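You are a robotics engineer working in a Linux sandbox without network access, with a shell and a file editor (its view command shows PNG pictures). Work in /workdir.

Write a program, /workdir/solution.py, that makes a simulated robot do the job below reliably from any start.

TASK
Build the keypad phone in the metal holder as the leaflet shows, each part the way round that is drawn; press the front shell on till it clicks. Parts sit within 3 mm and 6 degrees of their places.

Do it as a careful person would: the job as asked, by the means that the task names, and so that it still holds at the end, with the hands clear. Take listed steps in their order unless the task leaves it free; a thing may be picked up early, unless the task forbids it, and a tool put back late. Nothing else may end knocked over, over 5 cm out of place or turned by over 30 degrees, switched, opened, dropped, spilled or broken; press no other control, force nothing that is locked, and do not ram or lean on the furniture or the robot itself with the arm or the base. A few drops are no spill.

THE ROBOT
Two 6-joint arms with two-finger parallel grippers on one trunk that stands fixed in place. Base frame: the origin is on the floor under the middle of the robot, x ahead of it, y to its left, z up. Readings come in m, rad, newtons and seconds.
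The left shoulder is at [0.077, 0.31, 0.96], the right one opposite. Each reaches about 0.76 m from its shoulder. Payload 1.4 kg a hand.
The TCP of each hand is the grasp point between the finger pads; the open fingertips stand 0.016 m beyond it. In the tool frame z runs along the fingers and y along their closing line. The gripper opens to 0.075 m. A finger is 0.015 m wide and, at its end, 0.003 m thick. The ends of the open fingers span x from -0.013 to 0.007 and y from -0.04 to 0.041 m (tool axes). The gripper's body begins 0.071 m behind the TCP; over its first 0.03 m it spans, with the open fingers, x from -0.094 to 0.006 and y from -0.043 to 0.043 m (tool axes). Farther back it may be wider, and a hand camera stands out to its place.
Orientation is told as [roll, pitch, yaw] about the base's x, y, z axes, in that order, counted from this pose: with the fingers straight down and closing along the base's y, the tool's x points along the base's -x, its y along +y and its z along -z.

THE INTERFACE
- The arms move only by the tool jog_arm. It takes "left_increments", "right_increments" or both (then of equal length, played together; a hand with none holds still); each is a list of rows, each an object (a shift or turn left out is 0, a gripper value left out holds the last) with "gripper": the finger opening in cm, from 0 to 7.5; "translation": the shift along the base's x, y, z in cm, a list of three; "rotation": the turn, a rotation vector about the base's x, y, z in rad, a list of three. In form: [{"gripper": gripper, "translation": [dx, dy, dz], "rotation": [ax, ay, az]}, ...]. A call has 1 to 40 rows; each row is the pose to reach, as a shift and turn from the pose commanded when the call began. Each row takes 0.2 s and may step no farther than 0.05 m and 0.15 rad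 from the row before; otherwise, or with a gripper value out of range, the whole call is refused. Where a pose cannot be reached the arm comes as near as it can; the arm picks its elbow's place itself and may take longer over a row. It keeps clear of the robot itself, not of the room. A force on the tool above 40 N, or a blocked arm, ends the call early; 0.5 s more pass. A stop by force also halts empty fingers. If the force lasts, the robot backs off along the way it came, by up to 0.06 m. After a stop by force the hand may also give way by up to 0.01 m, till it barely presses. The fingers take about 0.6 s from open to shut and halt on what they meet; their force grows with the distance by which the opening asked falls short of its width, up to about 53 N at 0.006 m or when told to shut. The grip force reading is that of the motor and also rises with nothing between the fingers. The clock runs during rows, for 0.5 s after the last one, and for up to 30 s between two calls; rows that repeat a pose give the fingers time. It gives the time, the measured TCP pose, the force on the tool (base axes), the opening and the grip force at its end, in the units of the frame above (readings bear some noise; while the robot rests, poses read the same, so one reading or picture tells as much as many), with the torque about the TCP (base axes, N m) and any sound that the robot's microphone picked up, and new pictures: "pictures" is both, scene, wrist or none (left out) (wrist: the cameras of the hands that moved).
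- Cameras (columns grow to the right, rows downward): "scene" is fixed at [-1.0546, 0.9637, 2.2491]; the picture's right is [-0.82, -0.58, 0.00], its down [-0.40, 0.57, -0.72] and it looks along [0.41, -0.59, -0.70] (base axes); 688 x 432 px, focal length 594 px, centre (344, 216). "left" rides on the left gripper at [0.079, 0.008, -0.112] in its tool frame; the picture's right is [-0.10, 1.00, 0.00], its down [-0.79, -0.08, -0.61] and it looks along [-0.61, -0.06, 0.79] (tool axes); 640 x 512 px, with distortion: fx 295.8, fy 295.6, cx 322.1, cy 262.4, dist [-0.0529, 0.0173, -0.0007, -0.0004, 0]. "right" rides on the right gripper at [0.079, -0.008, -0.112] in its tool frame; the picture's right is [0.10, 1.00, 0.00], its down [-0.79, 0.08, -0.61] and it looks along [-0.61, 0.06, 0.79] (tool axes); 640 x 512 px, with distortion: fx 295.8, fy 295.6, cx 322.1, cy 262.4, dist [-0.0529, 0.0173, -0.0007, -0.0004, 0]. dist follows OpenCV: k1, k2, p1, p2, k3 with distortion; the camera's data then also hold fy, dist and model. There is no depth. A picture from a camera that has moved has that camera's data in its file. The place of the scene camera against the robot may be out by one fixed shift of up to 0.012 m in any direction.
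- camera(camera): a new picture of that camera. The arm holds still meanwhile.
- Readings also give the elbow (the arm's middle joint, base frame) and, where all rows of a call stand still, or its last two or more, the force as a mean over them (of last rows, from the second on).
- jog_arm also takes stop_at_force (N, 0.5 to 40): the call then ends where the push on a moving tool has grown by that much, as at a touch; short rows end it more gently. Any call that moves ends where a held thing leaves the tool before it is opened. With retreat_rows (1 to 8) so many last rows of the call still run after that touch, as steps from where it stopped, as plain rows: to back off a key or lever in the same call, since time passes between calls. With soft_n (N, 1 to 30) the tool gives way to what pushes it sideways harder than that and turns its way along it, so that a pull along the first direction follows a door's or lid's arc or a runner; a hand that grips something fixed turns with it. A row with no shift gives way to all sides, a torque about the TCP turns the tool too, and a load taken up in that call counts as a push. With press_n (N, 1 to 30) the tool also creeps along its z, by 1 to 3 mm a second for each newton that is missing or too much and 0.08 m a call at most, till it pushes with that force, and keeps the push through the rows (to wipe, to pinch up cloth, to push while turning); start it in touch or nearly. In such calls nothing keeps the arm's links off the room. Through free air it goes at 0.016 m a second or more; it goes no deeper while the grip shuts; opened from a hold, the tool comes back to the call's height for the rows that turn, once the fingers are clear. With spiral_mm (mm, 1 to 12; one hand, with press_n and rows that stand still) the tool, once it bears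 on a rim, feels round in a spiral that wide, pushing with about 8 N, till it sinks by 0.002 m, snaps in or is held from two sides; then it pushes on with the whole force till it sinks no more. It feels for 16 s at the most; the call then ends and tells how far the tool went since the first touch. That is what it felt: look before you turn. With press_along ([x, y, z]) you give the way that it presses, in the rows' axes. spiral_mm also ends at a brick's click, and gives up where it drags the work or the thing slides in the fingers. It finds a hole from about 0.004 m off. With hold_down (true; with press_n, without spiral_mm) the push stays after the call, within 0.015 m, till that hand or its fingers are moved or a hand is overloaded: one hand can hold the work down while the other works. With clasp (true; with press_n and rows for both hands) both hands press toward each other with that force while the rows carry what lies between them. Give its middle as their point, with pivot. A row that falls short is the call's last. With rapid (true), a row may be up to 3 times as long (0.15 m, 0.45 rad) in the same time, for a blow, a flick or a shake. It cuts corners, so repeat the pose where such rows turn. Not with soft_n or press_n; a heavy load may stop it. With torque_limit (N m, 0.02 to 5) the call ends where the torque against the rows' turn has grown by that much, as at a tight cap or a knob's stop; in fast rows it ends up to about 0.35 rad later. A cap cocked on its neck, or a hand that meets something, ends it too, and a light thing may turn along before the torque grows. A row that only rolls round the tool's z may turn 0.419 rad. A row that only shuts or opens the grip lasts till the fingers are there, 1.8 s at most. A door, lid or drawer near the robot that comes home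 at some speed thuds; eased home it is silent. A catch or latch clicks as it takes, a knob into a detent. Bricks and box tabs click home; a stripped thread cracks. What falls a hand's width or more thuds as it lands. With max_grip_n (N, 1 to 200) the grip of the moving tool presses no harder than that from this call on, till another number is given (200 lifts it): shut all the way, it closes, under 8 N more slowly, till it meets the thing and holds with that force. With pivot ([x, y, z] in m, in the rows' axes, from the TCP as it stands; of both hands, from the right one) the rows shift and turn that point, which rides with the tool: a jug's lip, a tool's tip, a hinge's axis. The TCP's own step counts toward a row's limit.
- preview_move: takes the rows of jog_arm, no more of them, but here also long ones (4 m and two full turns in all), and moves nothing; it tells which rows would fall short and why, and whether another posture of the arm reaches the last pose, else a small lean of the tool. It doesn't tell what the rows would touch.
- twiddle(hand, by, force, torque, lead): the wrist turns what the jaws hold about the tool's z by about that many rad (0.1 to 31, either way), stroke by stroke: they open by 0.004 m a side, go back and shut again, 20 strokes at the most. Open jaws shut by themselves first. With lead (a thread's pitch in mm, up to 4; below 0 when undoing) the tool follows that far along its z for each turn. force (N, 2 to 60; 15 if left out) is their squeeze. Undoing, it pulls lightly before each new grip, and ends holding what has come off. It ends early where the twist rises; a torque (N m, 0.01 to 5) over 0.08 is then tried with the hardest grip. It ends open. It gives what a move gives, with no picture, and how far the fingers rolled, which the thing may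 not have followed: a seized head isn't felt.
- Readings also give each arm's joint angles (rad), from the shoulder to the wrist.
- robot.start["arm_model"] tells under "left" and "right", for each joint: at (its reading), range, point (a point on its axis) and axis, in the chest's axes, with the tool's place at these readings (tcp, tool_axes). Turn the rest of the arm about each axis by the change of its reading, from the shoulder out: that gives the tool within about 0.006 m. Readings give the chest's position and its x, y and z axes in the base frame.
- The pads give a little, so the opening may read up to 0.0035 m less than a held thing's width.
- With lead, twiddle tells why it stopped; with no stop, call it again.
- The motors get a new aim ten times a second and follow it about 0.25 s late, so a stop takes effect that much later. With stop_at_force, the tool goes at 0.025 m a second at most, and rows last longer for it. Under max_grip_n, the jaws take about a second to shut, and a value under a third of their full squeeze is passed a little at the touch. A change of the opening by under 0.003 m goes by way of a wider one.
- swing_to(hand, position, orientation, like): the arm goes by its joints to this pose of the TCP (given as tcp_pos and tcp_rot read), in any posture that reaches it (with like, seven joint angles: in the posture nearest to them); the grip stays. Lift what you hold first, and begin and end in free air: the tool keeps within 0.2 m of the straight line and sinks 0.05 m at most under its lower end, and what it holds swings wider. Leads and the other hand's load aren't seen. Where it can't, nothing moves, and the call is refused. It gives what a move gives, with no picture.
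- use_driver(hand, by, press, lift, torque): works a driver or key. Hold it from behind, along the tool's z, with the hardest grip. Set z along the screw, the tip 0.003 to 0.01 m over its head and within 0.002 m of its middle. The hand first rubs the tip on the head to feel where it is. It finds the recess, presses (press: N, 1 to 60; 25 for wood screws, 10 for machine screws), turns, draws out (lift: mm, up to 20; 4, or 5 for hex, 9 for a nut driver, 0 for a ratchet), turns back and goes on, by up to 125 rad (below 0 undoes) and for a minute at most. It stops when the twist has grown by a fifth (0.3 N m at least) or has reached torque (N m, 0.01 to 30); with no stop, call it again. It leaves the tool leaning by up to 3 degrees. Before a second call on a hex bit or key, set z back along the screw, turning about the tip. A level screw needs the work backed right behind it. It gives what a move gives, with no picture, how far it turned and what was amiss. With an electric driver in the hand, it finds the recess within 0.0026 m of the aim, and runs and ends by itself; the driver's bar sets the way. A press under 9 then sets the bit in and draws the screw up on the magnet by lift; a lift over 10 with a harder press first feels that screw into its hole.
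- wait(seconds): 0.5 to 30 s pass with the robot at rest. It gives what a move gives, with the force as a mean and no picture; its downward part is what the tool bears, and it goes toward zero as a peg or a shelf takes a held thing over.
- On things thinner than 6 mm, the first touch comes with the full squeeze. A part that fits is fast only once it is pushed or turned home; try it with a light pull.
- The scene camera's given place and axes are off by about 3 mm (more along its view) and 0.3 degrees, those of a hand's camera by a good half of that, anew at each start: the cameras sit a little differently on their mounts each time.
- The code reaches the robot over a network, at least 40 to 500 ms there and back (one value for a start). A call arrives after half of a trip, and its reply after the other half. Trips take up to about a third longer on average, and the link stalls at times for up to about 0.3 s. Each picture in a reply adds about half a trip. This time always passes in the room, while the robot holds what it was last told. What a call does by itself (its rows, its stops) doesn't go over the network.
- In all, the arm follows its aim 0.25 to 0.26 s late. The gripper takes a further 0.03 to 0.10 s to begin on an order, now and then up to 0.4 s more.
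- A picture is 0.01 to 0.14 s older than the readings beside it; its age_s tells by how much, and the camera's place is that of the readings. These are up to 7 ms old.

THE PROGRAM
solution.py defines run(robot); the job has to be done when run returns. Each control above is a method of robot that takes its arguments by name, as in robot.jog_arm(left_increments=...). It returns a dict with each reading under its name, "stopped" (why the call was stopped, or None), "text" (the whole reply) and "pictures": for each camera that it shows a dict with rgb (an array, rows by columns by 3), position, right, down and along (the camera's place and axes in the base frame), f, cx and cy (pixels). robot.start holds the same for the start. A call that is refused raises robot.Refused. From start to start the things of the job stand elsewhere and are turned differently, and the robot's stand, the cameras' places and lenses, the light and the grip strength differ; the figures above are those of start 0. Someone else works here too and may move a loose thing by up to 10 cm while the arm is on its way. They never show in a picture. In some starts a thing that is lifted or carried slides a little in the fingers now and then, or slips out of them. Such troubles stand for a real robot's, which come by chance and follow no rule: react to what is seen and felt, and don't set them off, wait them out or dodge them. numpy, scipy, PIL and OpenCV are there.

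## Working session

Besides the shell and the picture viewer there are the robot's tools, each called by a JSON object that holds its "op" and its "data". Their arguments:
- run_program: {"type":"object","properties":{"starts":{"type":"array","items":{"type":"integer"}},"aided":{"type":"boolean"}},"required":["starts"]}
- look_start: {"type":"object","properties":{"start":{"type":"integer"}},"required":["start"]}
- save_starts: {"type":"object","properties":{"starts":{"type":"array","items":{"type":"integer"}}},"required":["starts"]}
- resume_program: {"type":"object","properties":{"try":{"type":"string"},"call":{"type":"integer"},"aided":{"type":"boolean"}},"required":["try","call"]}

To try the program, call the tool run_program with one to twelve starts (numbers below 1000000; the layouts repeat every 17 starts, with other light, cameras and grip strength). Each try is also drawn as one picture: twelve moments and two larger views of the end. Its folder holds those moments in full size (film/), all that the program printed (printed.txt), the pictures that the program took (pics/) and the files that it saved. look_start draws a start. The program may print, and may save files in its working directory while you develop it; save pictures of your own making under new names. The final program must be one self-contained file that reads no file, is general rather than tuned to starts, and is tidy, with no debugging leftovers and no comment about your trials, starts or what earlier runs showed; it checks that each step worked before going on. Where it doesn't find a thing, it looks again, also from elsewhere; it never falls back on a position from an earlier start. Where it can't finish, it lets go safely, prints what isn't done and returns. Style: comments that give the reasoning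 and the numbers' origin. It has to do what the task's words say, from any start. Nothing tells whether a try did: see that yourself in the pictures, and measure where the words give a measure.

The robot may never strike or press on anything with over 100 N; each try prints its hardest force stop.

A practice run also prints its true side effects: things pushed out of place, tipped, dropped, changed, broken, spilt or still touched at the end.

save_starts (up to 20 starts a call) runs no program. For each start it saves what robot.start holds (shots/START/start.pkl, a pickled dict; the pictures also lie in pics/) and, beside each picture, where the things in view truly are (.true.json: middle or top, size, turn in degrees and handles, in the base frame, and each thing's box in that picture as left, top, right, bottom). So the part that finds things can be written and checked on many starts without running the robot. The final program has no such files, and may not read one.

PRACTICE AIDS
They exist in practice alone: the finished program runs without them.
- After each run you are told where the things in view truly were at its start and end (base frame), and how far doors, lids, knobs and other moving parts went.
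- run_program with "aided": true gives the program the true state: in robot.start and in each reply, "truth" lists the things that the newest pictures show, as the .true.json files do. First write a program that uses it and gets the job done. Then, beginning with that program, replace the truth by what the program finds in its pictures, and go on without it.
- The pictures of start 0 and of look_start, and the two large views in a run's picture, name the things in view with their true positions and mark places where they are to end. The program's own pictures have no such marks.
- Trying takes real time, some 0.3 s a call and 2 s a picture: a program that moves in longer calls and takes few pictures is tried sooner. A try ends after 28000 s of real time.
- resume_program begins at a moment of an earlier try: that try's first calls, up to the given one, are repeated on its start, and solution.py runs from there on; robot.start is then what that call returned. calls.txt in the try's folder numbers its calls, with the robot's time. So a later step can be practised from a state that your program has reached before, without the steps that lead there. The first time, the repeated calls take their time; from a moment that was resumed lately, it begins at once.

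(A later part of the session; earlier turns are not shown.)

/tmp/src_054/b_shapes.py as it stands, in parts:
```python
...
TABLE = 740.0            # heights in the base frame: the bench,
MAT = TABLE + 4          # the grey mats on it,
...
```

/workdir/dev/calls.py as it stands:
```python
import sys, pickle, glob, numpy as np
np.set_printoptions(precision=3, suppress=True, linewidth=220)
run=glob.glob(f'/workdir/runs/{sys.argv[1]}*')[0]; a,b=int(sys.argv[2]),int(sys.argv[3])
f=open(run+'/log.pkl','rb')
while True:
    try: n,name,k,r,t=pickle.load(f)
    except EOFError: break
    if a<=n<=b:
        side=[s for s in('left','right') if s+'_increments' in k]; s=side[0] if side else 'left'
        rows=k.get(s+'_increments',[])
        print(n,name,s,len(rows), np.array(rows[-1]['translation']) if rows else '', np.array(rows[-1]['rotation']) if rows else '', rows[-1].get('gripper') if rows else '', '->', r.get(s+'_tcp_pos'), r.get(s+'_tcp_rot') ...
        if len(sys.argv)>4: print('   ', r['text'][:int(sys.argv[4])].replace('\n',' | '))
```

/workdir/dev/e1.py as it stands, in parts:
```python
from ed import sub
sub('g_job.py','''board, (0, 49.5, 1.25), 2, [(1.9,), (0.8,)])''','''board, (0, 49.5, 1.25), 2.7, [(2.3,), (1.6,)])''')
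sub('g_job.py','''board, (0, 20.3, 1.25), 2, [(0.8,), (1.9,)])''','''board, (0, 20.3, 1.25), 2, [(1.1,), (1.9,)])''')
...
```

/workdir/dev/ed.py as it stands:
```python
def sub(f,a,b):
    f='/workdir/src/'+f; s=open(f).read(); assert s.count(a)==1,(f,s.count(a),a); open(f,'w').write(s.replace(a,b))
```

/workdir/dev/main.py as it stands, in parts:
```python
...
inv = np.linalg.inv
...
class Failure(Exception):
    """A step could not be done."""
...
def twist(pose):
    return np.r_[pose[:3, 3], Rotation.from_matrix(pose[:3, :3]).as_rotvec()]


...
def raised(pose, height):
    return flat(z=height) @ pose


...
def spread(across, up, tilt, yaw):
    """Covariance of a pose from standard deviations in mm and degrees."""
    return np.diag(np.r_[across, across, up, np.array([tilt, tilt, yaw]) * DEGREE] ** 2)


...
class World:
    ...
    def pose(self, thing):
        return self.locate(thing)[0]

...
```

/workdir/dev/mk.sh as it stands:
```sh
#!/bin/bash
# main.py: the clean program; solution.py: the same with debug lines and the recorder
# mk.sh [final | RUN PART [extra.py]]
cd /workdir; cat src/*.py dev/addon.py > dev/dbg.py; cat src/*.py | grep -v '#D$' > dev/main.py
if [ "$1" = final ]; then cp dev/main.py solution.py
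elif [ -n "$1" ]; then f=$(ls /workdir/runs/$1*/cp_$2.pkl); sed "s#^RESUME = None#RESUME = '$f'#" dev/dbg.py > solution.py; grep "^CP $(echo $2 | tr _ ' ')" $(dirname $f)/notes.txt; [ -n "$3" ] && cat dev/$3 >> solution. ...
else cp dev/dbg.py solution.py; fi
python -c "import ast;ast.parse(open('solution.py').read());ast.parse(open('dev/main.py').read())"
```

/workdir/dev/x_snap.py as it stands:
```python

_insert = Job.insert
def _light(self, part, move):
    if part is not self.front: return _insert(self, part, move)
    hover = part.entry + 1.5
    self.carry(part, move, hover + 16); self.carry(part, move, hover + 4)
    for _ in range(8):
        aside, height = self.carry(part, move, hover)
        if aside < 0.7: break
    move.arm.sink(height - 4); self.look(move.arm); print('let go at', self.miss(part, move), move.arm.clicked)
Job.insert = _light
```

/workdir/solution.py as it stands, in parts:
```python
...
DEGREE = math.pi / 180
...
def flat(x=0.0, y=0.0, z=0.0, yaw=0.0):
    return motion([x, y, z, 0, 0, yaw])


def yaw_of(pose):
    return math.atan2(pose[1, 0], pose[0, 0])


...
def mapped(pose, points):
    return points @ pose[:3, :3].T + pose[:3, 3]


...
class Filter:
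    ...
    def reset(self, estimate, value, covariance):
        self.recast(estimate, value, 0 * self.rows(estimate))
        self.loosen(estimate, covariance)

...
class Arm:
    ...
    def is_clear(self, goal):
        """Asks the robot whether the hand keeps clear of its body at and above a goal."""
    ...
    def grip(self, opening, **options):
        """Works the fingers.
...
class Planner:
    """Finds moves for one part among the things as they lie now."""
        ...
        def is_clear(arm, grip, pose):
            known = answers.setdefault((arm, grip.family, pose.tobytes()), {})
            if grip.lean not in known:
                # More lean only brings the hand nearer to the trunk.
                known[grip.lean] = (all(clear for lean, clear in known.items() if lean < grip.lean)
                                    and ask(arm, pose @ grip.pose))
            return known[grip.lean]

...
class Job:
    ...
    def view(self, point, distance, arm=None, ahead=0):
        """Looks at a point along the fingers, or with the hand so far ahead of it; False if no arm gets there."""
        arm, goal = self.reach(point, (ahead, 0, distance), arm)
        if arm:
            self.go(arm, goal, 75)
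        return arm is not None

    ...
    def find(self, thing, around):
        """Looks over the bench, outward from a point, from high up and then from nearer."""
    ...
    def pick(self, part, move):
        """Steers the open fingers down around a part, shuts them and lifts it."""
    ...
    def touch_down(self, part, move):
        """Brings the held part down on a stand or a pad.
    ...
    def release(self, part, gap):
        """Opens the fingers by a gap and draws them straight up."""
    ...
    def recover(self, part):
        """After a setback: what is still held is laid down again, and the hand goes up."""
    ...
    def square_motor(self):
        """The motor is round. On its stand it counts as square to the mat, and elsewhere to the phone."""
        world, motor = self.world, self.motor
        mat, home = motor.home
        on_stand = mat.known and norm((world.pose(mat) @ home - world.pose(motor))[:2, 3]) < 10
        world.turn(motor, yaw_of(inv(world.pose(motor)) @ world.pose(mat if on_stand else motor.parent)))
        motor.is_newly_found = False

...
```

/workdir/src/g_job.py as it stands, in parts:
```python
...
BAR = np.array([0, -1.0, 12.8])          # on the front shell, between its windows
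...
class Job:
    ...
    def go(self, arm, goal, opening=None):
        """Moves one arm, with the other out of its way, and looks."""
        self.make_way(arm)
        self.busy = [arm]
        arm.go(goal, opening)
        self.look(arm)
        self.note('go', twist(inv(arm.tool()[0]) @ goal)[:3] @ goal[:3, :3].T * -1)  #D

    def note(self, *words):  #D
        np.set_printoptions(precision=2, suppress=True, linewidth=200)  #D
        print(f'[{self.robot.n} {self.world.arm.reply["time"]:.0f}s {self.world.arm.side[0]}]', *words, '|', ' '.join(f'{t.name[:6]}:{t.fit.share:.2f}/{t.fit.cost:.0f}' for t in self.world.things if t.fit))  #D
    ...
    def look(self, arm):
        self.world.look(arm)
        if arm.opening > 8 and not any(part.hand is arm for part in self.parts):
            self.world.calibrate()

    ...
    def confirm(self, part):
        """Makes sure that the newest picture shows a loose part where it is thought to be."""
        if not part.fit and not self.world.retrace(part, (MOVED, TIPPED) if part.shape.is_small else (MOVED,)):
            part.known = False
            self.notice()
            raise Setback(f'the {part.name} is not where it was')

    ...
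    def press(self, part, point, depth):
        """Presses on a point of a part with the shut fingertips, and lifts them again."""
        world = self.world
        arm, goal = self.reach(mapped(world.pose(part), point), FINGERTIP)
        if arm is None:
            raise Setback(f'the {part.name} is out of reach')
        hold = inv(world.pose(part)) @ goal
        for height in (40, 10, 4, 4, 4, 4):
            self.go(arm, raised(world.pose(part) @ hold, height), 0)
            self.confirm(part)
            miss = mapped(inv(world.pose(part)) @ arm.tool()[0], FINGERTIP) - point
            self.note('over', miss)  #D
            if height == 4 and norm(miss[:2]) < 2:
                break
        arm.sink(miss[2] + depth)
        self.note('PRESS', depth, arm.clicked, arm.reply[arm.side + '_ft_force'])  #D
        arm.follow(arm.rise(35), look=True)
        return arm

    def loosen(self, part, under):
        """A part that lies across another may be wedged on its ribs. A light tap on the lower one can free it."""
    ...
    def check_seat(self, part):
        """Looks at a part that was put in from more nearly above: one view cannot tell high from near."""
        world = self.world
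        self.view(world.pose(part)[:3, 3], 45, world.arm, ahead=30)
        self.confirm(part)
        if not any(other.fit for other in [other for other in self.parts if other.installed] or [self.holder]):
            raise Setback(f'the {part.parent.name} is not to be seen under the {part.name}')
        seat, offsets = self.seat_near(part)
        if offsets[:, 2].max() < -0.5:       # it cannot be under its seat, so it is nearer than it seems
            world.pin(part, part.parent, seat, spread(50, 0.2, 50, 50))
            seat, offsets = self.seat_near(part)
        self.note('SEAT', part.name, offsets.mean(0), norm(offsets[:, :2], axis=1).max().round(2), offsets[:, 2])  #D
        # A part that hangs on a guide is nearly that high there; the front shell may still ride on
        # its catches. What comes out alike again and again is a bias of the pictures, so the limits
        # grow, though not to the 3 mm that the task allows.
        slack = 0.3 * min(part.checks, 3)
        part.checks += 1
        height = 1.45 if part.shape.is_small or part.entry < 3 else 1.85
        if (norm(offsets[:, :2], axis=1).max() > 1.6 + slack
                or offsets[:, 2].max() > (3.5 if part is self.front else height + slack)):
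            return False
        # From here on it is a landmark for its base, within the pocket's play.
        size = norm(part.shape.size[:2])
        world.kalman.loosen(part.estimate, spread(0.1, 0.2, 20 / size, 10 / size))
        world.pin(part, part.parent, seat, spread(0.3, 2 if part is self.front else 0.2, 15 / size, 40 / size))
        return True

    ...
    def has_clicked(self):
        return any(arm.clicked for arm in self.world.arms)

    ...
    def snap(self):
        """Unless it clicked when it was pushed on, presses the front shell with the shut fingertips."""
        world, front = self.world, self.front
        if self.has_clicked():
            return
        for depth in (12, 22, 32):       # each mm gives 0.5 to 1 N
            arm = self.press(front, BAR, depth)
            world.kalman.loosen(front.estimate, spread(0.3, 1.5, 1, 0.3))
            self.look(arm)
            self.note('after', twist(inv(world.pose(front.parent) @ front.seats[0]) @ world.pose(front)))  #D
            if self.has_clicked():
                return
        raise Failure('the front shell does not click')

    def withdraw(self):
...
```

```bash
cd /workdir && cut -c1-260 runs/057_start230/notes.txt | tail -22; cd dev; python calls.py 057_start230 330 345 10 2>/dev/null | grep -v "^    " | cut -c1-200; sed -n 60,257p ../src/e_world.py
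```

```text
[326 1029s r] lifted 51.6 [ 0.66  0.06  0.17 -0.01  0.01  0.  ] [ 0.22 -0.02 -0.08  0.01 -0.01 -0.  ] | holder:0.87/3 front :0.56/1 rear s:0.97/0 left m:1.00/0 right :0.84/1 displa:0.72/2 earpie:0.60/1
[327 1035s r] go [ 0.19 -0.6  -1.84] | holder:0.87/0 front :0.67/1 rear s:0.90/1 left m:0.97/0 right :1.00/0
[327 1035s r] at [ 0.67  0.32 24.53] 0.76 [0.19 0.25 0.28] [0.3, 0.0, 0.7] | holder:0.87/0 front :0.67/1 rear s:0.90/1 left m:0.97/0 right :1.00/0
[328 1039s r] go [0.54 0.46 1.61] | holder:0.96/1 front :0.64/0 rear s:0.80/0 left m:1.00/0 right :1.00/0
[328 1039s r] at [-0.54  0.61 16.13] 1.02 [0.17 0.22 0.25] [-0.9, -0.5, 0.9] | holder:0.96/1 front :0.64/0 rear s:0.80/0 left m:1.00/0 right :1.00/0
[329 1043s r] go [-0.08  0.21  0.08] | holder:0.92/1 front :0.64/1 rear s:0.80/1 left m:0.93/0 right :1.00/0
[329 1043s r] at [-0.31 -0.14 10.58] 0.43 [0.16 0.21 0.23] [-0.8, 0.9, 0.2] | holder:0.92/1 front :0.64/1 rear s:0.80/1 left m:0.93/0 right :1.00/0
[330 1046s r] at [-0.5   0.23  6.31] 0.62 [0.16 0.2  0.23] [-0.1, -0.2, 0.7] | holder:0.96/1 front :0.72/4 rear s:1.00/0 left m:1.00/0 right :1.00/0
let go at (np.float64(0.6175599792886053), np.float64(6.3056179528744)) False
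[335 1051s r] PLAN front shell right lean 20 tip 6 width 52.0 gaps (4.5, 4.5) to rear shell 0 yaw 1 cost 1.6 | holder:0.92/1 left m:1.00/2 right :1.00/0
[336 1056s r] go [-0.07 -0.51 -1.97] | holder:0.85/0 left m:1.00/0 right :1.00/0
[336 1056s r] found front shell [513.68 -13.78 754.4 ] -89.6 0.8 {'outline': np.float64(0.8171428571428572), 'screen window': np.float64(0.4), 'key window': np.float64(0.9411764705882353)} | holder:0.85/0 front :0.80/2 left m:1.00/0 right :1.00/0
Trying again: the front shell is not where it was.
[338 1064s r] go [ 0.34 -1.19  0.41] | holder:0.93/0 front :0.55/5 rear s:0.95/1 left m:1.00/0 right :1.00/0 keypad:0.88/2
[338 1064s r] SEAT front shell [0.12 0.48 0.51] 0.57 [ 1.27 -0.68 -0.25  1.69] | holder:0.93/0 front :0.55/5 rear s:0.95/1 left m:1.00/0 right :1.00/0 keypad:0.88/2
CP press call 338
[340 1069s r] go [0.78 3.09 4.  ] | holder:0.87/2 front :0.58/7 rear s:1.00/0 left m:0.94/1 right :1.00/0 keypad:0.88/1
[340 1069s r] over [-3.11  1.06 43.95] | holder:0.87/2 front :0.58/7 rear s:1.00/0 left m:0.94/1 right :1.00/0 keypad:0.88/1
[341 1073s r] go [-1.08 -2.61 -3.79] | holder:0.90/0 front :0.52/4 rear s:1.00/2 left m:0.98/0 right :1.00/0 keypad:0.90/2
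[341 1073s r] over [ 2.67 -1.2   6.24] | holder:0.90/0 front :0.52/4 rear s:1.00/2 left m:0.98/0 right :1.00/0 keypad:0.90/2
[342 1077s r] go [-0.14  0.66  0.42] | holder:0.93/0 rear s:1.00/2 left m:1.00/0 right :1.00/0 keypad:0.88/1
Giving up: the front shell is not where it was. Not done: pressing the front shell on.
330 jog_arm right 8 [ 0.     0.    -0.658] [ 0. -0.  0.] None -> [0.5014, -0.018, 0.7846] [-0.009, -0.327, 0.004] [0.583, 1.061, 0.0, 0.995, 0.813, 1.754, 0.555] None
331 jog_arm right 2 [ 0.119 -0.05   0.402] [ 0.001 -0.004 -0.001] None -> [0.5016, -0.0186, 0.7844] [-0.009, -0.327, 0.002] [0.581, 1.061, 0.0, 0.995, 0.815, 1.754, 0.555] None
332 jog_arm right 2 [0. 0. 0.] [-0.  0. -0.] 6.11 -> [0.5012, -0.0187, 0.7833] [-0.009, -0.327, 0.004] [0.583, 1.061, 0.0, 1.002, 0.808, 1.754, 0.555] None
333 jog_arm right 5 [ 0.16  -0.057  3.192] [ 0.004 -0.008 -0.001] None -> [0.5013, -0.0199, 0.8085] [-0.011, -0.325, 0.002] [0.579, 1.03, 0.0, 0.958, 0.885, 1.754, 0.555] None
334 preview_move right 2 [-0.448  0.126 -3.249] [ 0.001 -0.013 -0.001] None -> None None None None
335 preview_move right 2 [-0.478  0.086 -3.882] [-0.001 -0.013  0.   ] None -> None None None None
336 jog_arm right 15 [-0.095  0.101  1.675] [-0.007  0.004 -0.001] 6.1 -> [0.5023, -0.0191, 0.8328] [-0.017, -0.335, 0.002] [0.583, 1.011, 0.0, 0.901, 0.958, 1.766, 0.557] None
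337 preview_move right 2 [ 1.266  0.395 -2.763] [ 0.014 -0.01   0.326] None -> None None None None
338 jog_arm right 15 [ 1.555  0.419 -2.774] [0.011 0.008 0.327] 7.5 -> [0.5188, -0.016, 0.8067] [-0.004, -0.326, 0.323] [0.56, 1.098, 0.0, 0.838, 0.888, 1.651, 0.227] None
339 preview_move right 2 [-1.443 -0.4   -2.075] [-0.023  0.069  0.   ] None -> None None None None
340 jog_arm right 16 [-0.94  -0.165  2.828] [-0.021  0.065  0.004] 0.0 -> [0.5078, -0.0151, 0.8307] [-0.003, -0.256, 0.33] [0.567, 1.148, 0.0, 0.639, 1.107, 1.634, 0.23] None
341 jog_arm right 11 [-0.358 -0.339 -4.185] [-0.016  0.023 -0.002] 0.0 -> [0.5052, -0.0204, 0.7925] [-0.01, -0.232, 0.326] [0.562, 1.171, 0.0, 0.745, 1.002, 1.635, 0.23] None
342 jog_arm right 13 [ 0.052  0.165 -0.367] [ 0.004 -0.005  0.001] 0.0 -> [0.506, -0.0171, 0.7906] [-0.007, -0.239, 0.326] [0.565, 1.176, 0.0, 0.74, 0.993, 1.635, 0.232] None
343 jog_arm right 35 [-23.588 -41.235  13.407] [-0.033  0.278 -0.332] None -> [0.2682, -0.4302, 0.9221] [-0.002, 0.04, -0.007] [-0.466, 0.106, 0.0, 1.953, 1.117, 1.59, -0.459] None
        """Takes in that a thing is at a place on a base, within a play (a covariance)."""
        self.kalman.update(lambda: self.relative(self.locate(base), thing), place, inv(play), np.zeros(6))

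    def neighbours(self, pose, distance, but):
        return [thing for thing in self.things if thing.known and thing is not but and
                norm((self.pose(thing) - pose)[:2, 3]) < distance + norm(thing.shape.size[:2]) / 2]

    def visibility(self, thing, pose, alone=False):
        """A function that tells which of the thing's edge points the newest picture shows."""
        camera, shape = self.arm.camera()[0], thing.shape
        screens = [(gripper_solids(self.arm.opening), self.arm.mount.value, 1.5), (BEAM, camera, 1.5)]
        for other in () if alone else self.neighbours(camera @ pose, norm(shape.size[:2]) / 2 + 50, thing):
            screens.append((other.shape.solids, inv(self.pose(other)) @ camera, 0.4))

        def visible(pose):
            points = mapped(pose, shape.points)
            shown = shape.facing(inv(pose)[:3, 3]) & self.picture.covers(points)
            points *= 1 - 2 / norm(points, axis=1, keepdims=True)    # clear of what it lies on
            for solids, frame, margin in screens:
                shown[shown] = ~hidden(solids, frame[:3, 3], mapped(frame, points[shown]), margin)
            return np.flatnonzero(shown)
        return visible

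    def fit_floor(self, shape, pose):
        """The errors of a fit that no number of edge points averages away."""
        distance, size = norm(pose[:3, 3]), norm(shape.size[:2])
        blur = 0.25 * distance / self.picture.focal[0]
        ray = pose[:3, 3] @ pose[:3, :3] / distance
        floor = np.diag([blur] * 3 + [2.5 * blur / size] * 3) ** 2
        # A small thing's size in the picture errs alike every time, so it tells little of its distance.
        floor[:3, :3] += np.outer(ray, ray) * ((1.5 + (45 / size) ** 2) * blur * distance / size) ** 2
        return floor

    def take_in(self, fit, shape, predict):
        soften = inv(np.eye(6) + fit.weights @ self.fit_floor(shape, fit.pose))
        self.kalman.update(predict, fit.pose, soften @ fit.weights, soften @ fit.pull)

    def fit_known(self, thing, leeway=0):
        """A known thing's fit where it is expected, or None."""
        expected, rows = self.relative(self.arm.camera(), thing)
        if norm(expected[:3, 3]) > 330 + thing.shape.size[1]:
            return None
        doubt = self.kalman.doubt(rows) + leeway
        held = thing.hand is not None        # then it lies in the fingers' shadow
        fit = self.picture.fit(thing.shape, expected, doubt + self.fit_floor(thing.shape, expected),
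                               self.visibility(thing, expected), lenient=held)
        if not fit or len(fit.found) < 10 or fit.cost > 25:
            return None
        # The fewer edges there are to check, the more of them must be found.
        if fit.share < (0.35 if held else 0.45 if len(fit.found) > 80 else 0.58):
            return None
        # Sought more than some 9 mm around, a few edges may fit anything.
        return fit if np.trace(doubt[:2, :2]) < 2 * 3 ** 2 or self.plausible(thing, fit) else None

    def track(self, thing, leeway=0, least=0):
        """Confirms a known thing; with leeway (a covariance), also if it has moved that much."""
        fit = self.fit_known(thing, leeway)
        if not fit or fit.share < least:
            return False
        self.kalman.loosen(thing.estimate, leeway)
        self.take_in(fit, thing.shape, lambda: self.relative(self.arm.camera(), thing))
        thing.fit = fit
        return True

    def retrace(self, thing, leeways, least=0):
        """Confirms a thing with that leeway which gives the best fit."""
        fits = [(fit.merit, k) for k, leeway in enumerate(leeways) if (fit := self.fit_known(thing, leeway))]
        return bool(fits) and self.track(thing, leeways[max(fits)[1]], least)

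    def agree(self, fits, a, b):
        """Whether two things' fits lie to each other as their estimates do."""
        pose, rows = self.relative(self.locate(a), b)
        doubt = self.kalman.doubt(rows)
        for thing, carry in ((a, adjoint(inv(pose))), (b, np.eye(6))):
            fit = fits[thing]
            blur = inv(fit.weights + inv(spread(30, 30, 10, 10))) + self.fit_floor(thing.shape, fit.pose)
            doubt = doubt + carry @ blur @ carry.T
        error = twist(inv(fits[a].pose @ pose) @ fits[b].pose)
        return error @ inv(doubt) @ error < 30       # chance exceeds this once in 25000 with six unknowns

    def track_all(self):
        """Gives how many of the large things in view are confirmed, less how many are not."""
        things = [thing for thing in self.things if thing.known and thing.hand in (None, self.arm)]
        fits = {thing: fit for thing in things if (fit := self.fit_known(thing))}
        # The first fit pins the camera down for the others. A thing that was moved
        # would mislead, so it is the clearest of those that most others agree with.
        ranks = {a: (sum(self.agree(fits, a, b) for b in fits), fits[a].merit) for a in fits}
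        balance = 0
        for thing in sorted(things, key=lambda thing: ranks.get(thing, (0, 0)), reverse=True):
            pose = self.relative(self.arm.camera(), thing)[0]
            if self.track(thing):
                balance += not thing.shape.is_small
            elif norm(pose[:3, 3]) < 300 and len(self.visibility(thing, pose)(pose)) > 80:
                balance -= not thing.shape.is_small
        return balance

    def look(self, arm):
        """Takes in the picture that came with the arm's last move."""
        self.arm, self.picture = arm, Picture(arm.reply['pictures'][arm.side])
        for thing in self.things:
            thing.fit = None
        if self.track_all() < -1:        # then it is the arm that is misjudged
            print('RECAL', arm.robot.n)  #D
            for thing in self.things:
                thing.fit = None
            self.kalman.loosen(arm.errors, ARM_ERRORS / 2)
            self.track_all()

    def calibrate(self):
        """The open fingers in the picture tell how the camera sits on the hand."""
        mount, shape = self.arm.mount, fingers_shape(self.arm.opening)

        def predict():
            return inv(mount.value), -adjoint(mount.value) @ self.kalman.rows(mount)
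        expected, rows = predict()
        doubt = self.kalman.doubt(rows) + self.fit_floor(shape, expected)
        fit = self.picture.fit(shape, expected, doubt, lambda pose: np.arange(len(shape.points)))
        if fit and fit.share > 0.7:
            self.take_in(fit, shape, predict)

    def plausible(self, thing, fit):
        """Whether a fit is good enough to take for the thing, found anew."""
        shape = thing.shape
        facing = shape.facing(inv(fit.pose)[:3, 3])
        facing, found = (np.bincount(shape.group[which], minlength=len(shape.groups)) for which in (facing, fit.found))
        needed = np.minimum(10, 0.3 * facing)

        def colours(points):
            return sample(self.picture.log, self.picture.project(mapped(fit.pose, points)))

        def colour(points):
            return np.median(colours(points), 0)

        if thing.name == 'holder':       # with its strip covered, a bare other end tells the way round
            turned = fit.pose @ flat(yaw=math.pi)
            in_view = (shape.group[self.visibility(thing, turned)(turned)] == 1).mean() > 0.1
            if in_view and np.abs(np.diff(colours(np.array([(x, 73, 0) for x in range(-22, 23, 4)])))).max() < 0.3:
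                needed[1:] = 0, 16
        if (min(fit.shares.values()) < 0.4 or (found < needed).any()
                or len(fit.shown) < min(90, 0.55 * facing.sum()) or fit.cost > 20):
            return False
        if shape.is_small:
            # Any clutter gives so short an outline some edges: the mark and the colour must fit too.
            marks = fit.shown[shape.group[fit.shown] == 1]
            around, within = (colour(shape.points[marks] + out * shape.outward[marks]) for out in (1, -1.4))
            if thing.name == 'motor' and np.diff(within - around).min() < 0.08:
                return False             # its mark is blue, unlike the holder's screws
            return fit.share + fit.shares.get('mark', 0) > 1.45 and norm(np.diff(around) + shape.tint) < 0.3
        if thing.name == 'keypad':       # the mended phone has the same keys in a green shell
            if colour(np.array([(x, y, 4) for x in (-22.5, 22.5) for y in range(-20, 21, 5)])) @ CUES['green'] > 0.2:
                return False
        return fit.share > 0.68

    def seek(self, thing, within=lambda pose: True):
        """Searches the whole of the newest picture for a thing."""
        camera, camera_rows = self.arm.camera()
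        shape, picture = thing.shape, self.picture
        blocked = np.zeros(picture.rgb.shape[:2], np.float32)
        for side in (-1, 1):
            finger = np.r_[FINGER_POINTS, [(x, y, -60) for x in (9, -60) for y in (0, 26)]]
            finger = (finger + [0, self.arm.opening / 2, 0]) * [1, side, 1]
            pixels = picture.project(mapped(inv(self.arm.mount.value), finger))
            cv2.fillConvexPoly(blocked, cv2.convexHull(pixels.astype(np.int32)), 1)
        blocked = cv2.dilate(blocked, np.ones((7, 7)))
        prior = spread(15, *thing.lying, 15)
        best = None
        for pose in filter(within, picture.proposals(shape, camera, thing.height, blocked)):
            fits = []
            # An outline looks the same either way round, so both ways compete.
            for yaw in (0, math.pi) if shape.turns == 1 else (0,):
                expected = inv(camera) @ pose @ flat(yaw=yaw)
                unsure = self.kalman.doubt(adjoint(inv(expected)) @ camera_rows)
                # The proposal is where the picture shows the thing, whatever its distance.
                ray = expected[:3, 3] @ expected[:3, :3] / norm(expected[:3, 3])
                scope = spread(0.4 + norm(shape.size) / 80, 0.1, thing.lying[1] / 2, 3)
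                scope[:3, :3] += np.outer(ray, ray) * (thing.lying[0] ** 2 + unsure[2, 2]) / 2
                scope[3:5, 3:5] += unsure[3:5, 3:5]
                # A small part may lie higher than expected, on what would otherwise hide it.
                visible = self.visibility(thing, expected, alone=shape.is_small)
                fits.append(picture.fit(shape, expected, prior + unsure, visible, scope))
            fit = max(filter(None, fits), key=lambda fit: fit.merit, default=None)
            # Of a part that the picture's border or a finger cuts, a corner would fit several ways round.
            whole = fit and (shape.size[0] > 80 or len(self.visibility(thing, fit.pose, alone=True)(fit.pose))
                             > 0.85 * shape.facing(inv(fit.pose)[:3, 3]).sum())
            if whole and self.plausible(thing, fit) and (best is None or fit.merit > best.merit):
                best = fit
            if best and best.share > 0.85 and len(best.found) > 90:
                break
        if best is None:
            return False
        found = camera @ best.pose
        self.kalman.reset(thing.estimate, flat(*found[:2, 3], thing.height, yaw_of(found)), prior)
        thing.known = thing.is_newly_found = True
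        thing.hand, thing.fit = None, best
        self.take_in(best, shape, lambda: self.relative(self.arm.camera(), thing))
        return True
```

```bash
cd /workdir/dev && python - <<'EOF'
from ed import sub
sub('g_job.py', """            self.go(arm, raised(world.pose(part) @ hold, height), 0)
            self.confirm(part)
""", """            self.go(arm, raised(world.pose(part) @ hold, height), 0)
            if not part.installed:       # the phone stays put, and the holder shows where it is
                self.confirm(part)
""")
sub('g_job.py', """        world, front = self.world, self.front
        if self.has_clicked():
            return
        for depth in (12, 22, 32):       # each mm gives 0.5 to 1 N
            arm = self.press(front, BAR, depth)
            world.kalman.loosen(front.estimate, spread(0.3, 1.5, 1, 0.3))
            self.look(arm)
            self.note('after', twist(inv(world.pose(front.parent) @ front.seats[0]) @ world.pose(front)))  #D
            if self.has_clicked():
                return
        raise Failure('the front shell does not click')
""", """        world, front = self.world, self.front
        for depth in (12, 22, 32):       # each mm gives 0.5 to 1 N
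            if not self.has_clicked():
                with contextlib.suppress(Stopped):
                    arm = self.press(front, BAR, depth)
                    world.kalman.loosen(front.estimate, spread(0.3, 1.5, 1, 0.3))
                    self.look(arm)
                self.note('after', twist(inv(world.pose(front.parent) @ front.seats[0]) @ world.pose(front)))  #D
        if not self.has_clicked():
            raise Failure('the front shell does not click')
""")
EOF
cd .. && bash dev/mk.sh 054_start230 front_shell x_snap.py
```

```text
CP front shell call 313
```

{"op": "resume_program", "data": {"try": "054_start230", "call": 313}}

```text
start 230: the program ran to its end; ended at 1171 s after 69 calls; force stops 0; side effects: none; picture: runs/058_start230/film.png
truly, at the start (base frame, m): rear shell middle [0.462, -0.035, 0.759], turned -91.0 degrees; small battery middle [0.436, 0.175, 0.755], turned 92.0 degrees; loudspeaker middle [0.516, 0.178, 0.755], turned 2.0 degrees; rear camera middle [0.571, 0.179, 0.755], turned -88.0 degrees; torch module middle [0.589, 0.095, 0.755], turned 2.0 degrees; main board middle [0.406, -0.147, 0.754], turned -89.0 degrees; display module middle [0.387, -0.242, 0.754], turned 91.0 degrees; earpiece middle [0.462, -0.241, 0.754], turned -89.0 degrees; keypad middle [0.542, -0.239, 0.756], turned -89.0 degrees; front shell middle [0.561, -0.147, 0.75], turned -89.0 degrees; parts rest middle [0.487, -0.195, 0.746], turned -89.0 degrees; mended phone middle [0.455, -0.36, 0.748], turned -86.0 degrees; boxed charger middle [0.595, -0.36, 0.749], turned -95.0 degrees
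truly, at the end (base frame, m): rear shell middle [0.505, -0.02, 0.756], turned -90.0 degrees; small battery middle [0.481, -0.02, 0.755], turned -90.0 degrees; main board middle [0.505, -0.02, 0.761], turned -90.0 degrees; display module middle [0.526, -0.019, 0.762], turned -90.0 degrees; earpiece middle [0.555, -0.019, 0.762], turned -90.0 degrees; keypad middle [0.476, -0.019, 0.764], turned -90.0 degrees; front shell middle [0.505, -0.02, 0.761], turned -90.0 degrees; brown mailer left front ear middle [0.376, -0.555, 0.741], turned to -0.0 degrees (shut 90.0, open 0.0); mended phone middle [0.455, -0.36, 0.748], turned -86.0 degrees; brown mailer left inner wall middle [0.455, -0.481, 0.741], turned to -0.0 degrees (shut 90.0, open 0.0); brown mailer left wall top middle [0.455, -0.513, 0.741], turned to -0.0 degrees (shut 90.0, open 0.0); brown mailer left outer wall middle [0.455, -0.545, 0.741], turned to -0.0 degrees (shut 90.0, open 0.0); brown mailer front wall middle [0.375, -0.665, 0.741], turned to 0.0 degrees (shut 90.0, open 0.0); brown mailer left back ear middle [0.534, -0.555, 0.741], turned to 0.0 degrees (shut 90.0, open 0.0); brown mailer middle [0.455, -0.665, 0.741], turned -90.0 degrees; parts rest middle [0.487, -0.195, 0.746], turned -89.0 degrees
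truly, parts that move: brown mailer left outer wall turns from 90 (shut) to 0 (open) degrees: -0 at the start, -0 to -0 on the way, -0 at the end; brown mailer left lid wing turns from 90 (shut) to 0 (open) degrees: 0 at the start, 0 to 0 on the way, 0 at the end; brown mailer front wall turns from 90 (shut) to 0 (open) degrees: 0 at the start, 0 to 0 on the way, 0 at the end; brown mailer back wall turns from 90 (shut) to 0 (open) degrees: -0 at the start, -0 to -0 on the way, -0 at the end; brown mailer right front ear turns from 90 (shut) to 0 (open) degrees: -0 at the start, -0 to -0 on the way, -0 at the end; brown mailer left front ear turns from 90 (shut) to 0 (open) degrees: -0 at the start, -0 to -0 on the way, -0 at the end; brown mailer left inner wall turns from 90 (shut) to 0 (open) degrees: -0 at the start, -0 to -0 on the way, -0 at the end; brown mailer left wall top turns from 90 (shut) to 0 (open) degrees: -0 at the start, -0 to -0 on the way, -0 at the end
resumed 989.4 989.4 [ 0.1 -0.1  0.1]
let go at (np.float64(0.4818683754436043), np.float64(4.501507435174062)) False
let go at (np.float64(0.8911930747778266), np.float64(3.9192127054942603)) False
Trying again: the rear shell is not to be seen under the front shell.
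Trying again: the rear shell is not to be seen under the front shell.
Trying again: the rear shell is not to be seen under the front shell.
Trying again: the rear shell is not to be seen under the front shell.
Trying again: the rear shell is not to be seen under the front shell.
Trying again: the rear shell is not to be seen under the front shell.
Trying again: the rear shell is not to be seen under the front shell.
Trying again: the rear shell is not to be seen under the front shell.
The phone is built, and its front shell has clicked on.
real seconds 209
```

```bash
cd /workdir && cut -c1-250 runs/058_start230/notes.txt | grep -v "\] go \|hover\|down" | tail -42; grep -n "\] go " runs/058_start230/notes.txt | tail -22 | cut -c1-200
```

```text
resumed 989.4 989.4 [ 0.1 -0.1  0.1]
CP front shell call 313
[315 989s r] PLAN front shell right lean 20 tip 6 width 52.0 gaps (4.5, 4.5) to rear shell 0 yaw 1 cost 0.9 | 
[324 1023s r] crept [0.05 0.12 0.61] | holder:0.86/2 front :0.75/5 rear s:0.97/8 main b:1.00/0 left m:1.00/0 right :0.93/3 displa:0.77/0 earpie:0.63/2
[324 1023s r] shut 51.6 52.0 11.5 | holder:0.86/2 front :0.75/5 rear s:0.97/8 main b:1.00/0 left m:1.00/0 right :0.93/3 displa:0.77/0 earpie:0.63/2
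[325 1025s r] lifted 51.6 [ 0.2   0.07  0.39 -0.    0.01  0.01] [ 0.17  0.13 -0.17  0.   -0.    0.  ] | holder:0.78/1 front :0.69/1 rear s:0.99/2 main b:1.00/1 left m:1.00/0 right :0.86/1 displa:0.73/2
[326 1031s r] at [ 0.12  0.1  27.37] 0.41 [0.19 0.25 0.28] [0.8, 0.2, 0.5] | holder:0.94/1 front :0.65/3 rear s:0.90/1 left m:1.00/0 right :1.00/0
[327 1035s r] at [ 0.93 -0.77 13.18] 1.77 [0.17 0.22 0.25] [0.8, 0.2, -0.5] | holder:0.91/0 front :0.64/1 rear s:0.80/1 left m:1.00/1 right :1.00/1
[328 1039s r] at [-0.07  0.52  9.69] 0.57 [0.16 0.21 0.23] [5.9, 4.5, -1.5] | holder:0.92/1 front :0.60/1 rear s:0.85/1 left m:1.00/0 right :1.00/0
[329 1042s r] at [ 0.   -0.42  4.5 ] 0.48 [0.16 0.23 0.23] [0.5, -0.3, 0.6] | holder:0.90/1 front :0.65/0 left m:1.00/0 right :1.00/0
let go at (np.float64(0.4818683754436043), np.float64(4.501507435174062)) False
[334 1047s r] PLAN front shell right lean 20 tip 6 width 52.0 gaps (4.5, 4.5) to rear shell 0 yaw 1 cost 1.6 | holder:0.85/1 left m:1.00/0 right :0.96/0
[340 1067s r] crept [0.66 0.62 0.06] | holder:0.89/0 front :0.51/2 left m:1.00/0 right :1.00/0 keypad:0.88/2
[340 1067s r] shut 51.6 52.0 10.0 | holder:0.89/0 front :0.51/2 left m:1.00/0 right :1.00/0 keypad:0.88/2
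[341 1068s r] lifted 51.6 [-0.27  0.03 -0.4   0.01  0.01 -0.  ] [-0.13 -0.63 -0.41  0.01  0.01 -0.  ] | holder:0.93/2 front :0.70/5 rear s:0.75/0 left m:1.00/0 right :1.00/0
[342 1073s r] at [-0.4  -1.54 26.14] 1.63 [0.19 0.24 0.28] [-0.9, -0.7, -0.2] | holder:0.92/1 front :0.66/3 rear s:0.80/0 left m:1.00/1 right :1.00/1
[343 1077s r] at [ 1.43  1.11 14.46] 1.93 [0.17 0.22 0.25] [0.7, 0.9, 0.6] | holder:0.89/1 front :0.63/1 rear s:0.85/1 left m:1.00/0 right :1.00/1
[344 1081s r] at [ 0.37  1.25 12.36] 1.37 [0.16 0.21 0.23] [0.1, -0.5, 0.8] | holder:0.90/0 front :0.68/1 rear s:0.85/1 left m:1.00/0 right :1.00/0
[345 1085s r] at [ 0.32 -0.14 10.02] 0.38 [0.16 0.2  0.22] [1.2, -0.5, 0.8] | holder:0.91/0 front :0.59/1 rear s:0.80/1 left m:1.00/0 right :1.00/0
[346 1088s r] at [-0.06 -0.88  3.92] 0.89 [0.15 0.22 0.22] [0.0, -0.1, 0.5] | holder:0.91/1 front :0.59/0 left m:1.00/0 right :1.00/0
let go at (np.float64(0.8911930747778266), np.float64(3.9192127054942603)) False
Trying again: the rear shell is not to be seen under the front shell.
Trying again: the rear shell is not to be seen under the front shell.
Trying again: the rear shell is not to be seen under the front shell.
Trying again: the rear shell is not to be seen under the front shell.
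Trying again: the rear shell is not to be seen under the front shell.
Trying again: the rear shell is not to be seen under the front shell.
Trying again: the rear shell is not to be seen under the front shell.
Trying again: the rear shell is not to be seen under the front shell.
[375 1146s r] SEAT front shell [ 0.66 -1.25  1.61] 1.56 [2.04 0.57 1.18 2.65] | holder:0.94/0 front :0.62/0 left m:1.00/0 right :1.00/0 keypad:0.88/3
CP press call 375
[377 1152s r] over [-0.3  -1.41 33.28] | holder:0.90/1 front :0.53/3 left m:0.96/1 right :1.00/1 keypad:0.88/3
[378 1155s r] over [ 0.39  0.36 12.74] | holder:0.94/0 front :0.49/3 left m:0.98/0 right :1.00/0 keypad:0.91/3
[379 1159s r] over [-0.28  0.42  5.74] | holder:0.93/0 front :0.53/2 left m:0.98/0 right :1.00/0 keypad:0.86/3
[380 1162s r] PRESS 12 True [1.3, 0.7, 4.7] | holder:0.93/0 front :0.53/2 left m:0.98/0 right :1.00/0 keypad:0.86/3
[381 1164s r] after [ 0.36 -1.17 -0.13 -0.   -0.02  0.  ] | holder:0.93/1 front :0.64/3 left m:0.90/1 right :1.00/0 keypad:0.91/1
The phone is built, and its front shell has clicked on.
21:[327 1035s r] go [-0.56 -0.77 -1.38] | holder:0.91/0 front :0.64/1 rear s:0.80/1 left m:1.00/1 right :1.00/1
23:[328 1039s r] go [ 0.55  0.12 -0.82] | holder:0.92/1 front :0.60/1 rear s:0.85/1 left m:1.00/0 right :1.00/0
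28:[335 1052s r] go [ 0.87 -0.39  0.83] | holder:0.79/0 front :0.64/15 left m:0.97/1 right :0.97/0
29:[336 1056s r] go [-0.05 -0.01 -0.56] | holder:0.83/1 front :0.51/8 left m:1.00/0 right :1.00/0
30:[337 1060s r] go [0.24 0.28 1.02] | holder:0.86/0 front :0.50/3 left m:1.00/0 right :1.00/0 keypad:0.89/3
32:[338 1063s r] go [-0.31 -0.45  0.04] | holder:0.89/0 front :0.51/2 left m:1.00/0 right :1.00/0 keypad:0.88/2
37:[342 1073s r] go [-1.29  0.41 -0.38] | holder:0.92/1 front :0.66/3 rear s:0.80/0 left m:1.00/1 right :1.00/1
39:[343 1077s r] go [ 1.04 -1.29 -0.07] | holder:0.89/1 front :0.63/1 rear s:0.85/1 left m:1.00/0 right :1.00/1
41:[344 1081s r] go [ 1.09 -0.35  1.81] | holder:0.90/0 front :0.68/1 rear s:0.85/1 left m:1.00/0 right :1.00/0
43:[345 1085s r] go [-0.15 -0.27 -0.49] | holder:0.91/0 front :0.59/1 rear s:0.80/1 left m:1.00/0 right :1.00/0
47:[351 1098s r] go [ 1.77 -0.5   0.29] | holder:0.92/1 front :0.58/17 left m:1.00/0 right :1.00/0
49:[354 1104s r] go [-1.37  0.64 -1.63] | holder:0.94/1 front :0.66/2 left m:1.00/0 right :1.00/0
51:[357 1110s r] go [0.69 0.71 1.65] | holder:0.93/0 front :0.62/2 left m:1.00/0 right :1.00/0
53:[360 1116s r] go [-0.27 -1.06 -0.32] | holder:0.93/0 front :0.63/2 left m:1.00/0 right :1.00/0
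55:[363 1122s r] go [ 0.4  -0.64  0.86] | holder:0.92/0 front :0.64/1 left m:1.00/0 right :1.00/0
57:[366 1128s r] go [-0.92 -0.04  0.29] | holder:0.93/0 front :0.61/1 left m:1.00/0 right :1.00/0
59:[369 1134s r] go [0.07 0.15 0.92] | holder:0.88/0 front :0.63/1 left m:1.00/0 right :1.00/0
61:[372 1140s r] go [1.1  0.32 0.57] | holder:0.92/1 front :0.62/1 left m:1.00/0 right :1.00/0
63:[375 1146s r] go [0.34 0.06 0.86] | holder:0.94/0 front :0.62/0 left m:1.00/0 right :1.00/0 keypad:0.88/3
66:[377 1152s r] go [-1.12  0.34 -6.83] | holder:0.90/1 front :0.53/3 left m:0.96/1 right :1.00/1 keypad:0.88/3
68:[378 1155s r] go [ 0.51 -0.41  2.7 ] | holder:0.94/0 front :0.49/3 left m:0.98/0 right :1.00/0 keypad:0.91/3
70:[379 1159s r] go [0.48 0.29 1.66] | holder:0.93/0 front :0.53/2 left m:0.98/0 right :1.00/0 keypad:0.86/3
```

```bash
cd /workdir/dev && python - <<'EOF'
from ed import sub
sub('g_job.py', """        if not any(other.fit for other in [other for other in self.parts if other.installed] or [self.holder]):
""", """        below = [other for other in self.parts if other.installed]
        if part in (self.rear, self.front):      # the first part has none under it, and the last hides them
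            below.append(self.holder)
        if not any(other.fit for other in below):
""")
EOF
cd .. && bash dev/mk.sh 054_start320 front_shell x_snap.py; cat src/a_geometry.py | sed -n 1,60p
```

```text
CP front shell call 261
"""Assemble the keypad phone in its holder.

The arms are read to a few millimetres and degrees, but the pockets leave 0.3 mm
of play and about 1 mm of chamfer. So every part is steered by sight: edge models
of all things are fitted to the hand cameras' pictures, one Kalman filter holds
the things' poses together with the arms' errors, and each approach is repeated
until the picture shows that it is right. Lengths are in mm, angles in rad.
"""
import contextlib
import functools
import itertools
import math

import cv2
import numpy as np
from scipy.spatial import ConvexHull
from scipy.spatial.transform import Rotation

inv = np.linalg.inv
norm = np.linalg.norm
DEGREE = math.pi / 180


class Failure(Exception):
    """A step could not be done."""


# --------------------------------------------------------------------------
# Poses are 4 x 4 matrices. A small change of one is a twist (shift, turn) in
# its own axes.
# --------------------------------------------------------------------------

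def motion(change):
    pose = np.eye(4)
    pose[:3, :3] = cv2.Rodrigues(np.array(change[3:], float))[0]
    pose[:3, 3] = change[:3]
    return pose


def twist(pose):
    return np.r_[pose[:3, 3], Rotation.from_matrix(pose[:3, :3]).as_rotvec()]


def flat(x=0.0, y=0.0, z=0.0, yaw=0.0):
    return motion([x, y, z, 0, 0, yaw])


def yaw_of(pose):
    return math.atan2(pose[1, 0], pose[0, 0])


def tilt_of(pose):
    return math.acos(min(1.0, pose[2, 2]))


def levelled(pose):
    return flat(*pose[:3, 3], yaw_of(pose))


def raised(pose, height):
```

{"op": "resume_program", "data": {"try": "054_start320", "call": 261}}

```text
start 320: the program ran to its end; ended at 863 s after 49 calls; force stops 0; side effects: none; picture: runs/059_start320/film.png
truly, at the start (base frame, m): rear shell middle [0.311, -0.122, 0.758], turned -137.0 degrees; small battery middle [0.3, 0.171, 0.755], turned 92.0 degrees; loudspeaker middle [0.38, 0.174, 0.755], turned 2.0 degrees; rear camera middle [0.435, 0.176, 0.755], turned -88.0 degrees; vibration motor middle [0.49, 0.178, 0.755], turned -88.0 degrees; torch module middle [0.453, 0.091, 0.755], turned 2.0 degrees; main board middle [0.296, -0.154, 0.754], turned -88.0 degrees; display module middle [0.28, -0.249, 0.754], turned 92.0 degrees; earpiece middle [0.355, -0.247, 0.754], turned -88.0 degrees; keypad middle [0.435, -0.244, 0.756], turned -88.0 degrees; front shell middle [0.468, -0.18, 0.75], turned 97.0 degrees; parts rest middle [0.378, -0.201, 0.746], turned -88.0 degrees; mended phone middle [0.305, -0.36, 0.748], turned -86.0 degrees; boxed charger middle [0.445, -0.36, 0.749], turned -95.0 degrees; parts rest middle [0.392, 0.129, 0.746], turned -88.0 degrees; brown mailer left inner wall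 middle [0.305, -0.481, 0.741], turned to -0.0 degrees (shut 90.0, open 0.0)
truly, at the end (base frame, m): rear shell middle [0.355, -0.02, 0.756], turned -90.0 degrees; main board middle [0.356, -0.02, 0.761], turned -90.0 degrees; display module middle [0.376, -0.019, 0.762], turned -90.0 degrees; keypad middle [0.326, -0.019, 0.764], turned -90.0 degrees; front shell middle [0.355, -0.02, 0.761], turned -90.0 degrees; mended phone middle [0.305, -0.36, 0.748], turned -86.0 degrees; brown mailer left inner wall middle [0.305, -0.481, 0.741], turned to -0.0 degrees (shut 90.0, open 0.0); brown mailer left wall top middle [0.305, -0.513, 0.741], turned to -0.0 degrees (shut 90.0, open 0.0); brown mailer left outer wall middle [0.305, -0.545, 0.741], turned to -0.0 degrees (shut 90.0, open 0.0); brown mailer left front ear middle [0.226, -0.555, 0.741], turned to -0.0 degrees (shut 90.0, open 0.0); brown mailer left back ear middle [0.384, -0.555, 0.741], turned to 0.0 degrees (shut 90.0, open 0.0); boxed charger middle [0.445, -0.36, 0.749], turned -95.0 degrees; brown mailer left lid wing middle [0.465, -0.564, 0.741], turned to 0.0 degrees (shut 90.0, open 0.0); brown mailer middle [0.305, -0.665, 0.741], turned -90.0 degrees; brown mailer front wall middle [0.225, -0.665, 0.741], turned to 0.0 degrees (shut 90.0, open 0.0); parts rest middle [0.378, -0.201, 0.746], turned -88.0 degrees
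truly, parts that move: brown mailer left inner wall turns from 90 (shut) to 0 (open) degrees: -0 at the start, -0 to -0 on the way, -0 at the end; brown mailer left wall top turns from 90 (shut) to 0 (open) degrees: -0 at the start, -0 to -0 on the way, -0 at the end; brown mailer left outer wall turns from 90 (shut) to 0 (open) degrees: -0 at the start, -0 to -0 on the way, -0 at the end; brown mailer left back ear turns from 90 (shut) to 0 (open) degrees: 0 at the start, 0 to 0 on the way, 0 at the end; brown mailer left lid wing turns from 90 (shut) to 0 (open) degrees: 0 at the start, 0 to 0 on the way, 0 at the end; brown mailer front wall turns from 90 (shut) to 0 (open) degrees: 0 at the start, 0 to 0 on the way, 0 at the end; brown mailer back wall turns from 90 (shut) to 0 (open) degrees: -0 at the start, -0 to -0 on the way, -0 at the end; brown mailer lid turns from 90 (shut) to 0 (open) degrees: -0 at the start, -0 to -0 on the way, -0 at the end
resumed 719.1 719.1 [-0.1  0.2 -0.1]
let go at (np.float64(0.8736369409241048), np.float64(5.114309849627375)) False
The phone is built, and its front shell has clicked on.
real seconds 151
```

```bash
cd /workdir && cut -d'|' -f1 runs/059_start320/notes.txt | grep "SEAT\|PRESS\|over\|after\|PLAN"; sed -n 1,12p dev/x_stop.py | cut -c1-200; cat dev/x_upto.py | cut -c1-200
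```

```text
[265 719s r] PLAN front shell right lean 10 tip 6 width 52.0 gaps (4.5, 4.5) to right mat -66 yaw 6 cost 0.8 
[268 736s r] hover [ 1.12  0.52 11.82] 
[284 774s r] PLAN front shell left lean 20 tip 6 width 52.0 gaps (4.5, 4.5) to rear shell 0 yaw -65 cost 1.2 
[287 789s l] hover [0.61 0.3  9.94] 
[302 828s l] SEAT front shell [-0.16 -0.76  2.07] 0.83 [1.81 1.86 2.32 2.27] 
[305 845s r] over [ 0.73  0.22 38.37] 
[306 848s r] over [ 0.66  0.25 10.83] 
[307 852s r] over [-0.39  1.26  5.  ] 
[308 854s r] PRESS 12 True [0.6, -1.6, 5.8] 
[309 856s r] after [-0.06 -0.41  0.48 -0.01 -0.01  0.  ] 

_cc = Job.carry
def _carry(self, part, move, height):
    r = _cc(self, part, move, height)
    Job.withdraw = lambda s: None
    raise Failure('stop')
Job.carry = _carry
LIMIT = 0

_cp = checkpoint
def checkpoint(job, name):
    _cp(job, name)
    if name == UPTO: raise Failure('stop')
```

```bash
cd /workdir && grep -n "def mat_shape" -A12 src/b_shapes.py; grep -n "^TABLE\|^MAT\|^STAND\|^PLATE" src/*.py; sed -n 1,45p src/e_world.py; cat > dev/x_moved.py <<'EOF'

SHIFTS = {'battery': (0, -2, 35, MAT), 'torch': (5, 112, -40, MAT), 'loudspeaker': (-112, 20, 25, TABLE), 'motor': (5, 45, 0, MAT),
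          'rear camera': (-112, 80, 30, TABLE), 'earpiece': (108, 10, -30, TABLE), 'display': (-5, -25, 20, MAT), 'keypad': (122, 40, -20, TABLE)}
_install = Job.install
def _shift(self, part):
    if part.name in SHIFTS:
        w = self.world; mat, home = part.home
        self.find(part, (w.pose(mat) @ home)[:3, 3])
        if part is self.motor: self.square_motor()
        old, lying = self.lying(part).copy(), part.lying
        x, y, yaw, z = SHIFTS[part.name]
        goal = flat(*mapped(w.pose(mat), np.array([x, y, 0.]))[:2], z, yaw_of(old) + yaw * DEGREE)
        place = inv(w.pose(self.holder)) @ goal
        moves = [m for m in Planner(w, part).moves(self.lying(part), self.holder, [place], False) if not m.grip.is_narrow]
        moves = [m for m in moves[:4] if self.is_clear(m.arm, goal @ m.grip.pose)]
        if moves:
            try:
                self.pick(part, moves[0]); self.touch_down(part, moves[0]); self.release(part, moves[0].gaps[1])
            except (Setback, Stopped) as e:
                print('staging:', e); self.recover(part)
            print('staged', part.name, old[:3, 3].round(), w.pose(part)[:3, 3].round(), self.robot.n)
            self.view(w.pose(self.holder)[:3, 3], 100, w.arm)
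            w.kalman.reset(part.estimate, old, spread(0.7, 0.7, 1, 1)); part.lying = lying; part.known = True; part.fit = None
        else: print('not staged', part.name)
    _install(self, part)
Job.install = _shift
LIMIT = 40
EOF
bash dev/mk.sh && cat dev/x_moved.py >> solution.py
```

```text
87:def mat_shape(length, stands):
88-    """A mat with its stands (x, y, width, length); its y points away from the robot."""
89-    shape = Shape(170, length, 4, turns=2, pitch=6.0)
90-    for s in (-1, 1):
91-        x, y = s * 85, s * length / 2
92-        shape.line((x, 6 - length / 2, 3.75), (x, length / 2 - 6, 3.75), (s, 0, 0), 'mat', TOP, 'sides')
93-        shape.line((-79, y, 3.75), (79, y, 3.75), (0, s, 0), 'mat', TOP, 'ends')
94-    shape.solids = [prism(rectangle(0, 0, 170, length), 0, 3.75)]
95-    shape.solids += [prism(rectangle(*stand), 3.75, STAND - TABLE) for stand in stands]
96-    return shape.finish()
97-
98-
99-def rear_shape():
src/b_shapes.py:6:TABLE = 740.0            # heights in the base frame: the bench,
src/b_shapes.py:7:MAT = TABLE + 4          # the grey mats on it,
src/b_shapes.py:8:PLATE = TABLE + 10       # the holder's plate
src/b_shapes.py:9:STAND = MAT + 8          # and the narrow stands that the parts lie on
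# --------------------------------------------------------------------------
# What is where.
# --------------------------------------------------------------------------

class Thing:
    def __init__(self, name, shape, height=STAND, lying=(6, 2)):
        self.name, self.shape = name, shape
        self.height = height         # where its underside is expected,
        self.lying = lying           # and how sure that and its levelness are (mm, degrees)
        self.estimate = None         # its pose in the room, or in the hand that holds it
        self.known = self.is_newly_found = False
        self.hand = None
        self.fit = None              # the fit that confirmed it in the last picture


class World:
    def __init__(self, robot, things):
        self.kalman = Filter()
        self.arms = [Arm(robot, side, self.kalman) for side in ('left', 'right')]
        self.things = things
        for thing in things:
            thing.estimate = self.kalman.add(np.eye(4), np.eye(6))
        self.arm = self.picture = None       # the newest picture, and whose it is

    def locate(self, thing):
        pose, rows = thing.estimate.value, self.kalman.rows(thing.estimate)
        if thing.hand is None:
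            return pose, rows
        tool, tool_rows = thing.hand.tool()
        return tool @ pose, rows + adjoint(inv(pose)) @ tool_rows

    def pose(self, thing):
        return self.locate(thing)[0]

    def relative(self, base, thing):
        """A thing's pose and rows in the axes of a (pose, rows) pair."""
        pose, rows = self.locate(thing)
        pose = inv(base[0]) @ pose
        return pose, rows - adjoint(inv(pose)) @ base[1]

    def hand_over(self, thing, hand):
        """From now on the thing moves with this hand; with None, it stays where it is."""
        self.kalman.recast(thing.estimate, *(self.relative(hand.tool(), thing) if hand else self.locate(thing)))
        thing.hand = hand
```

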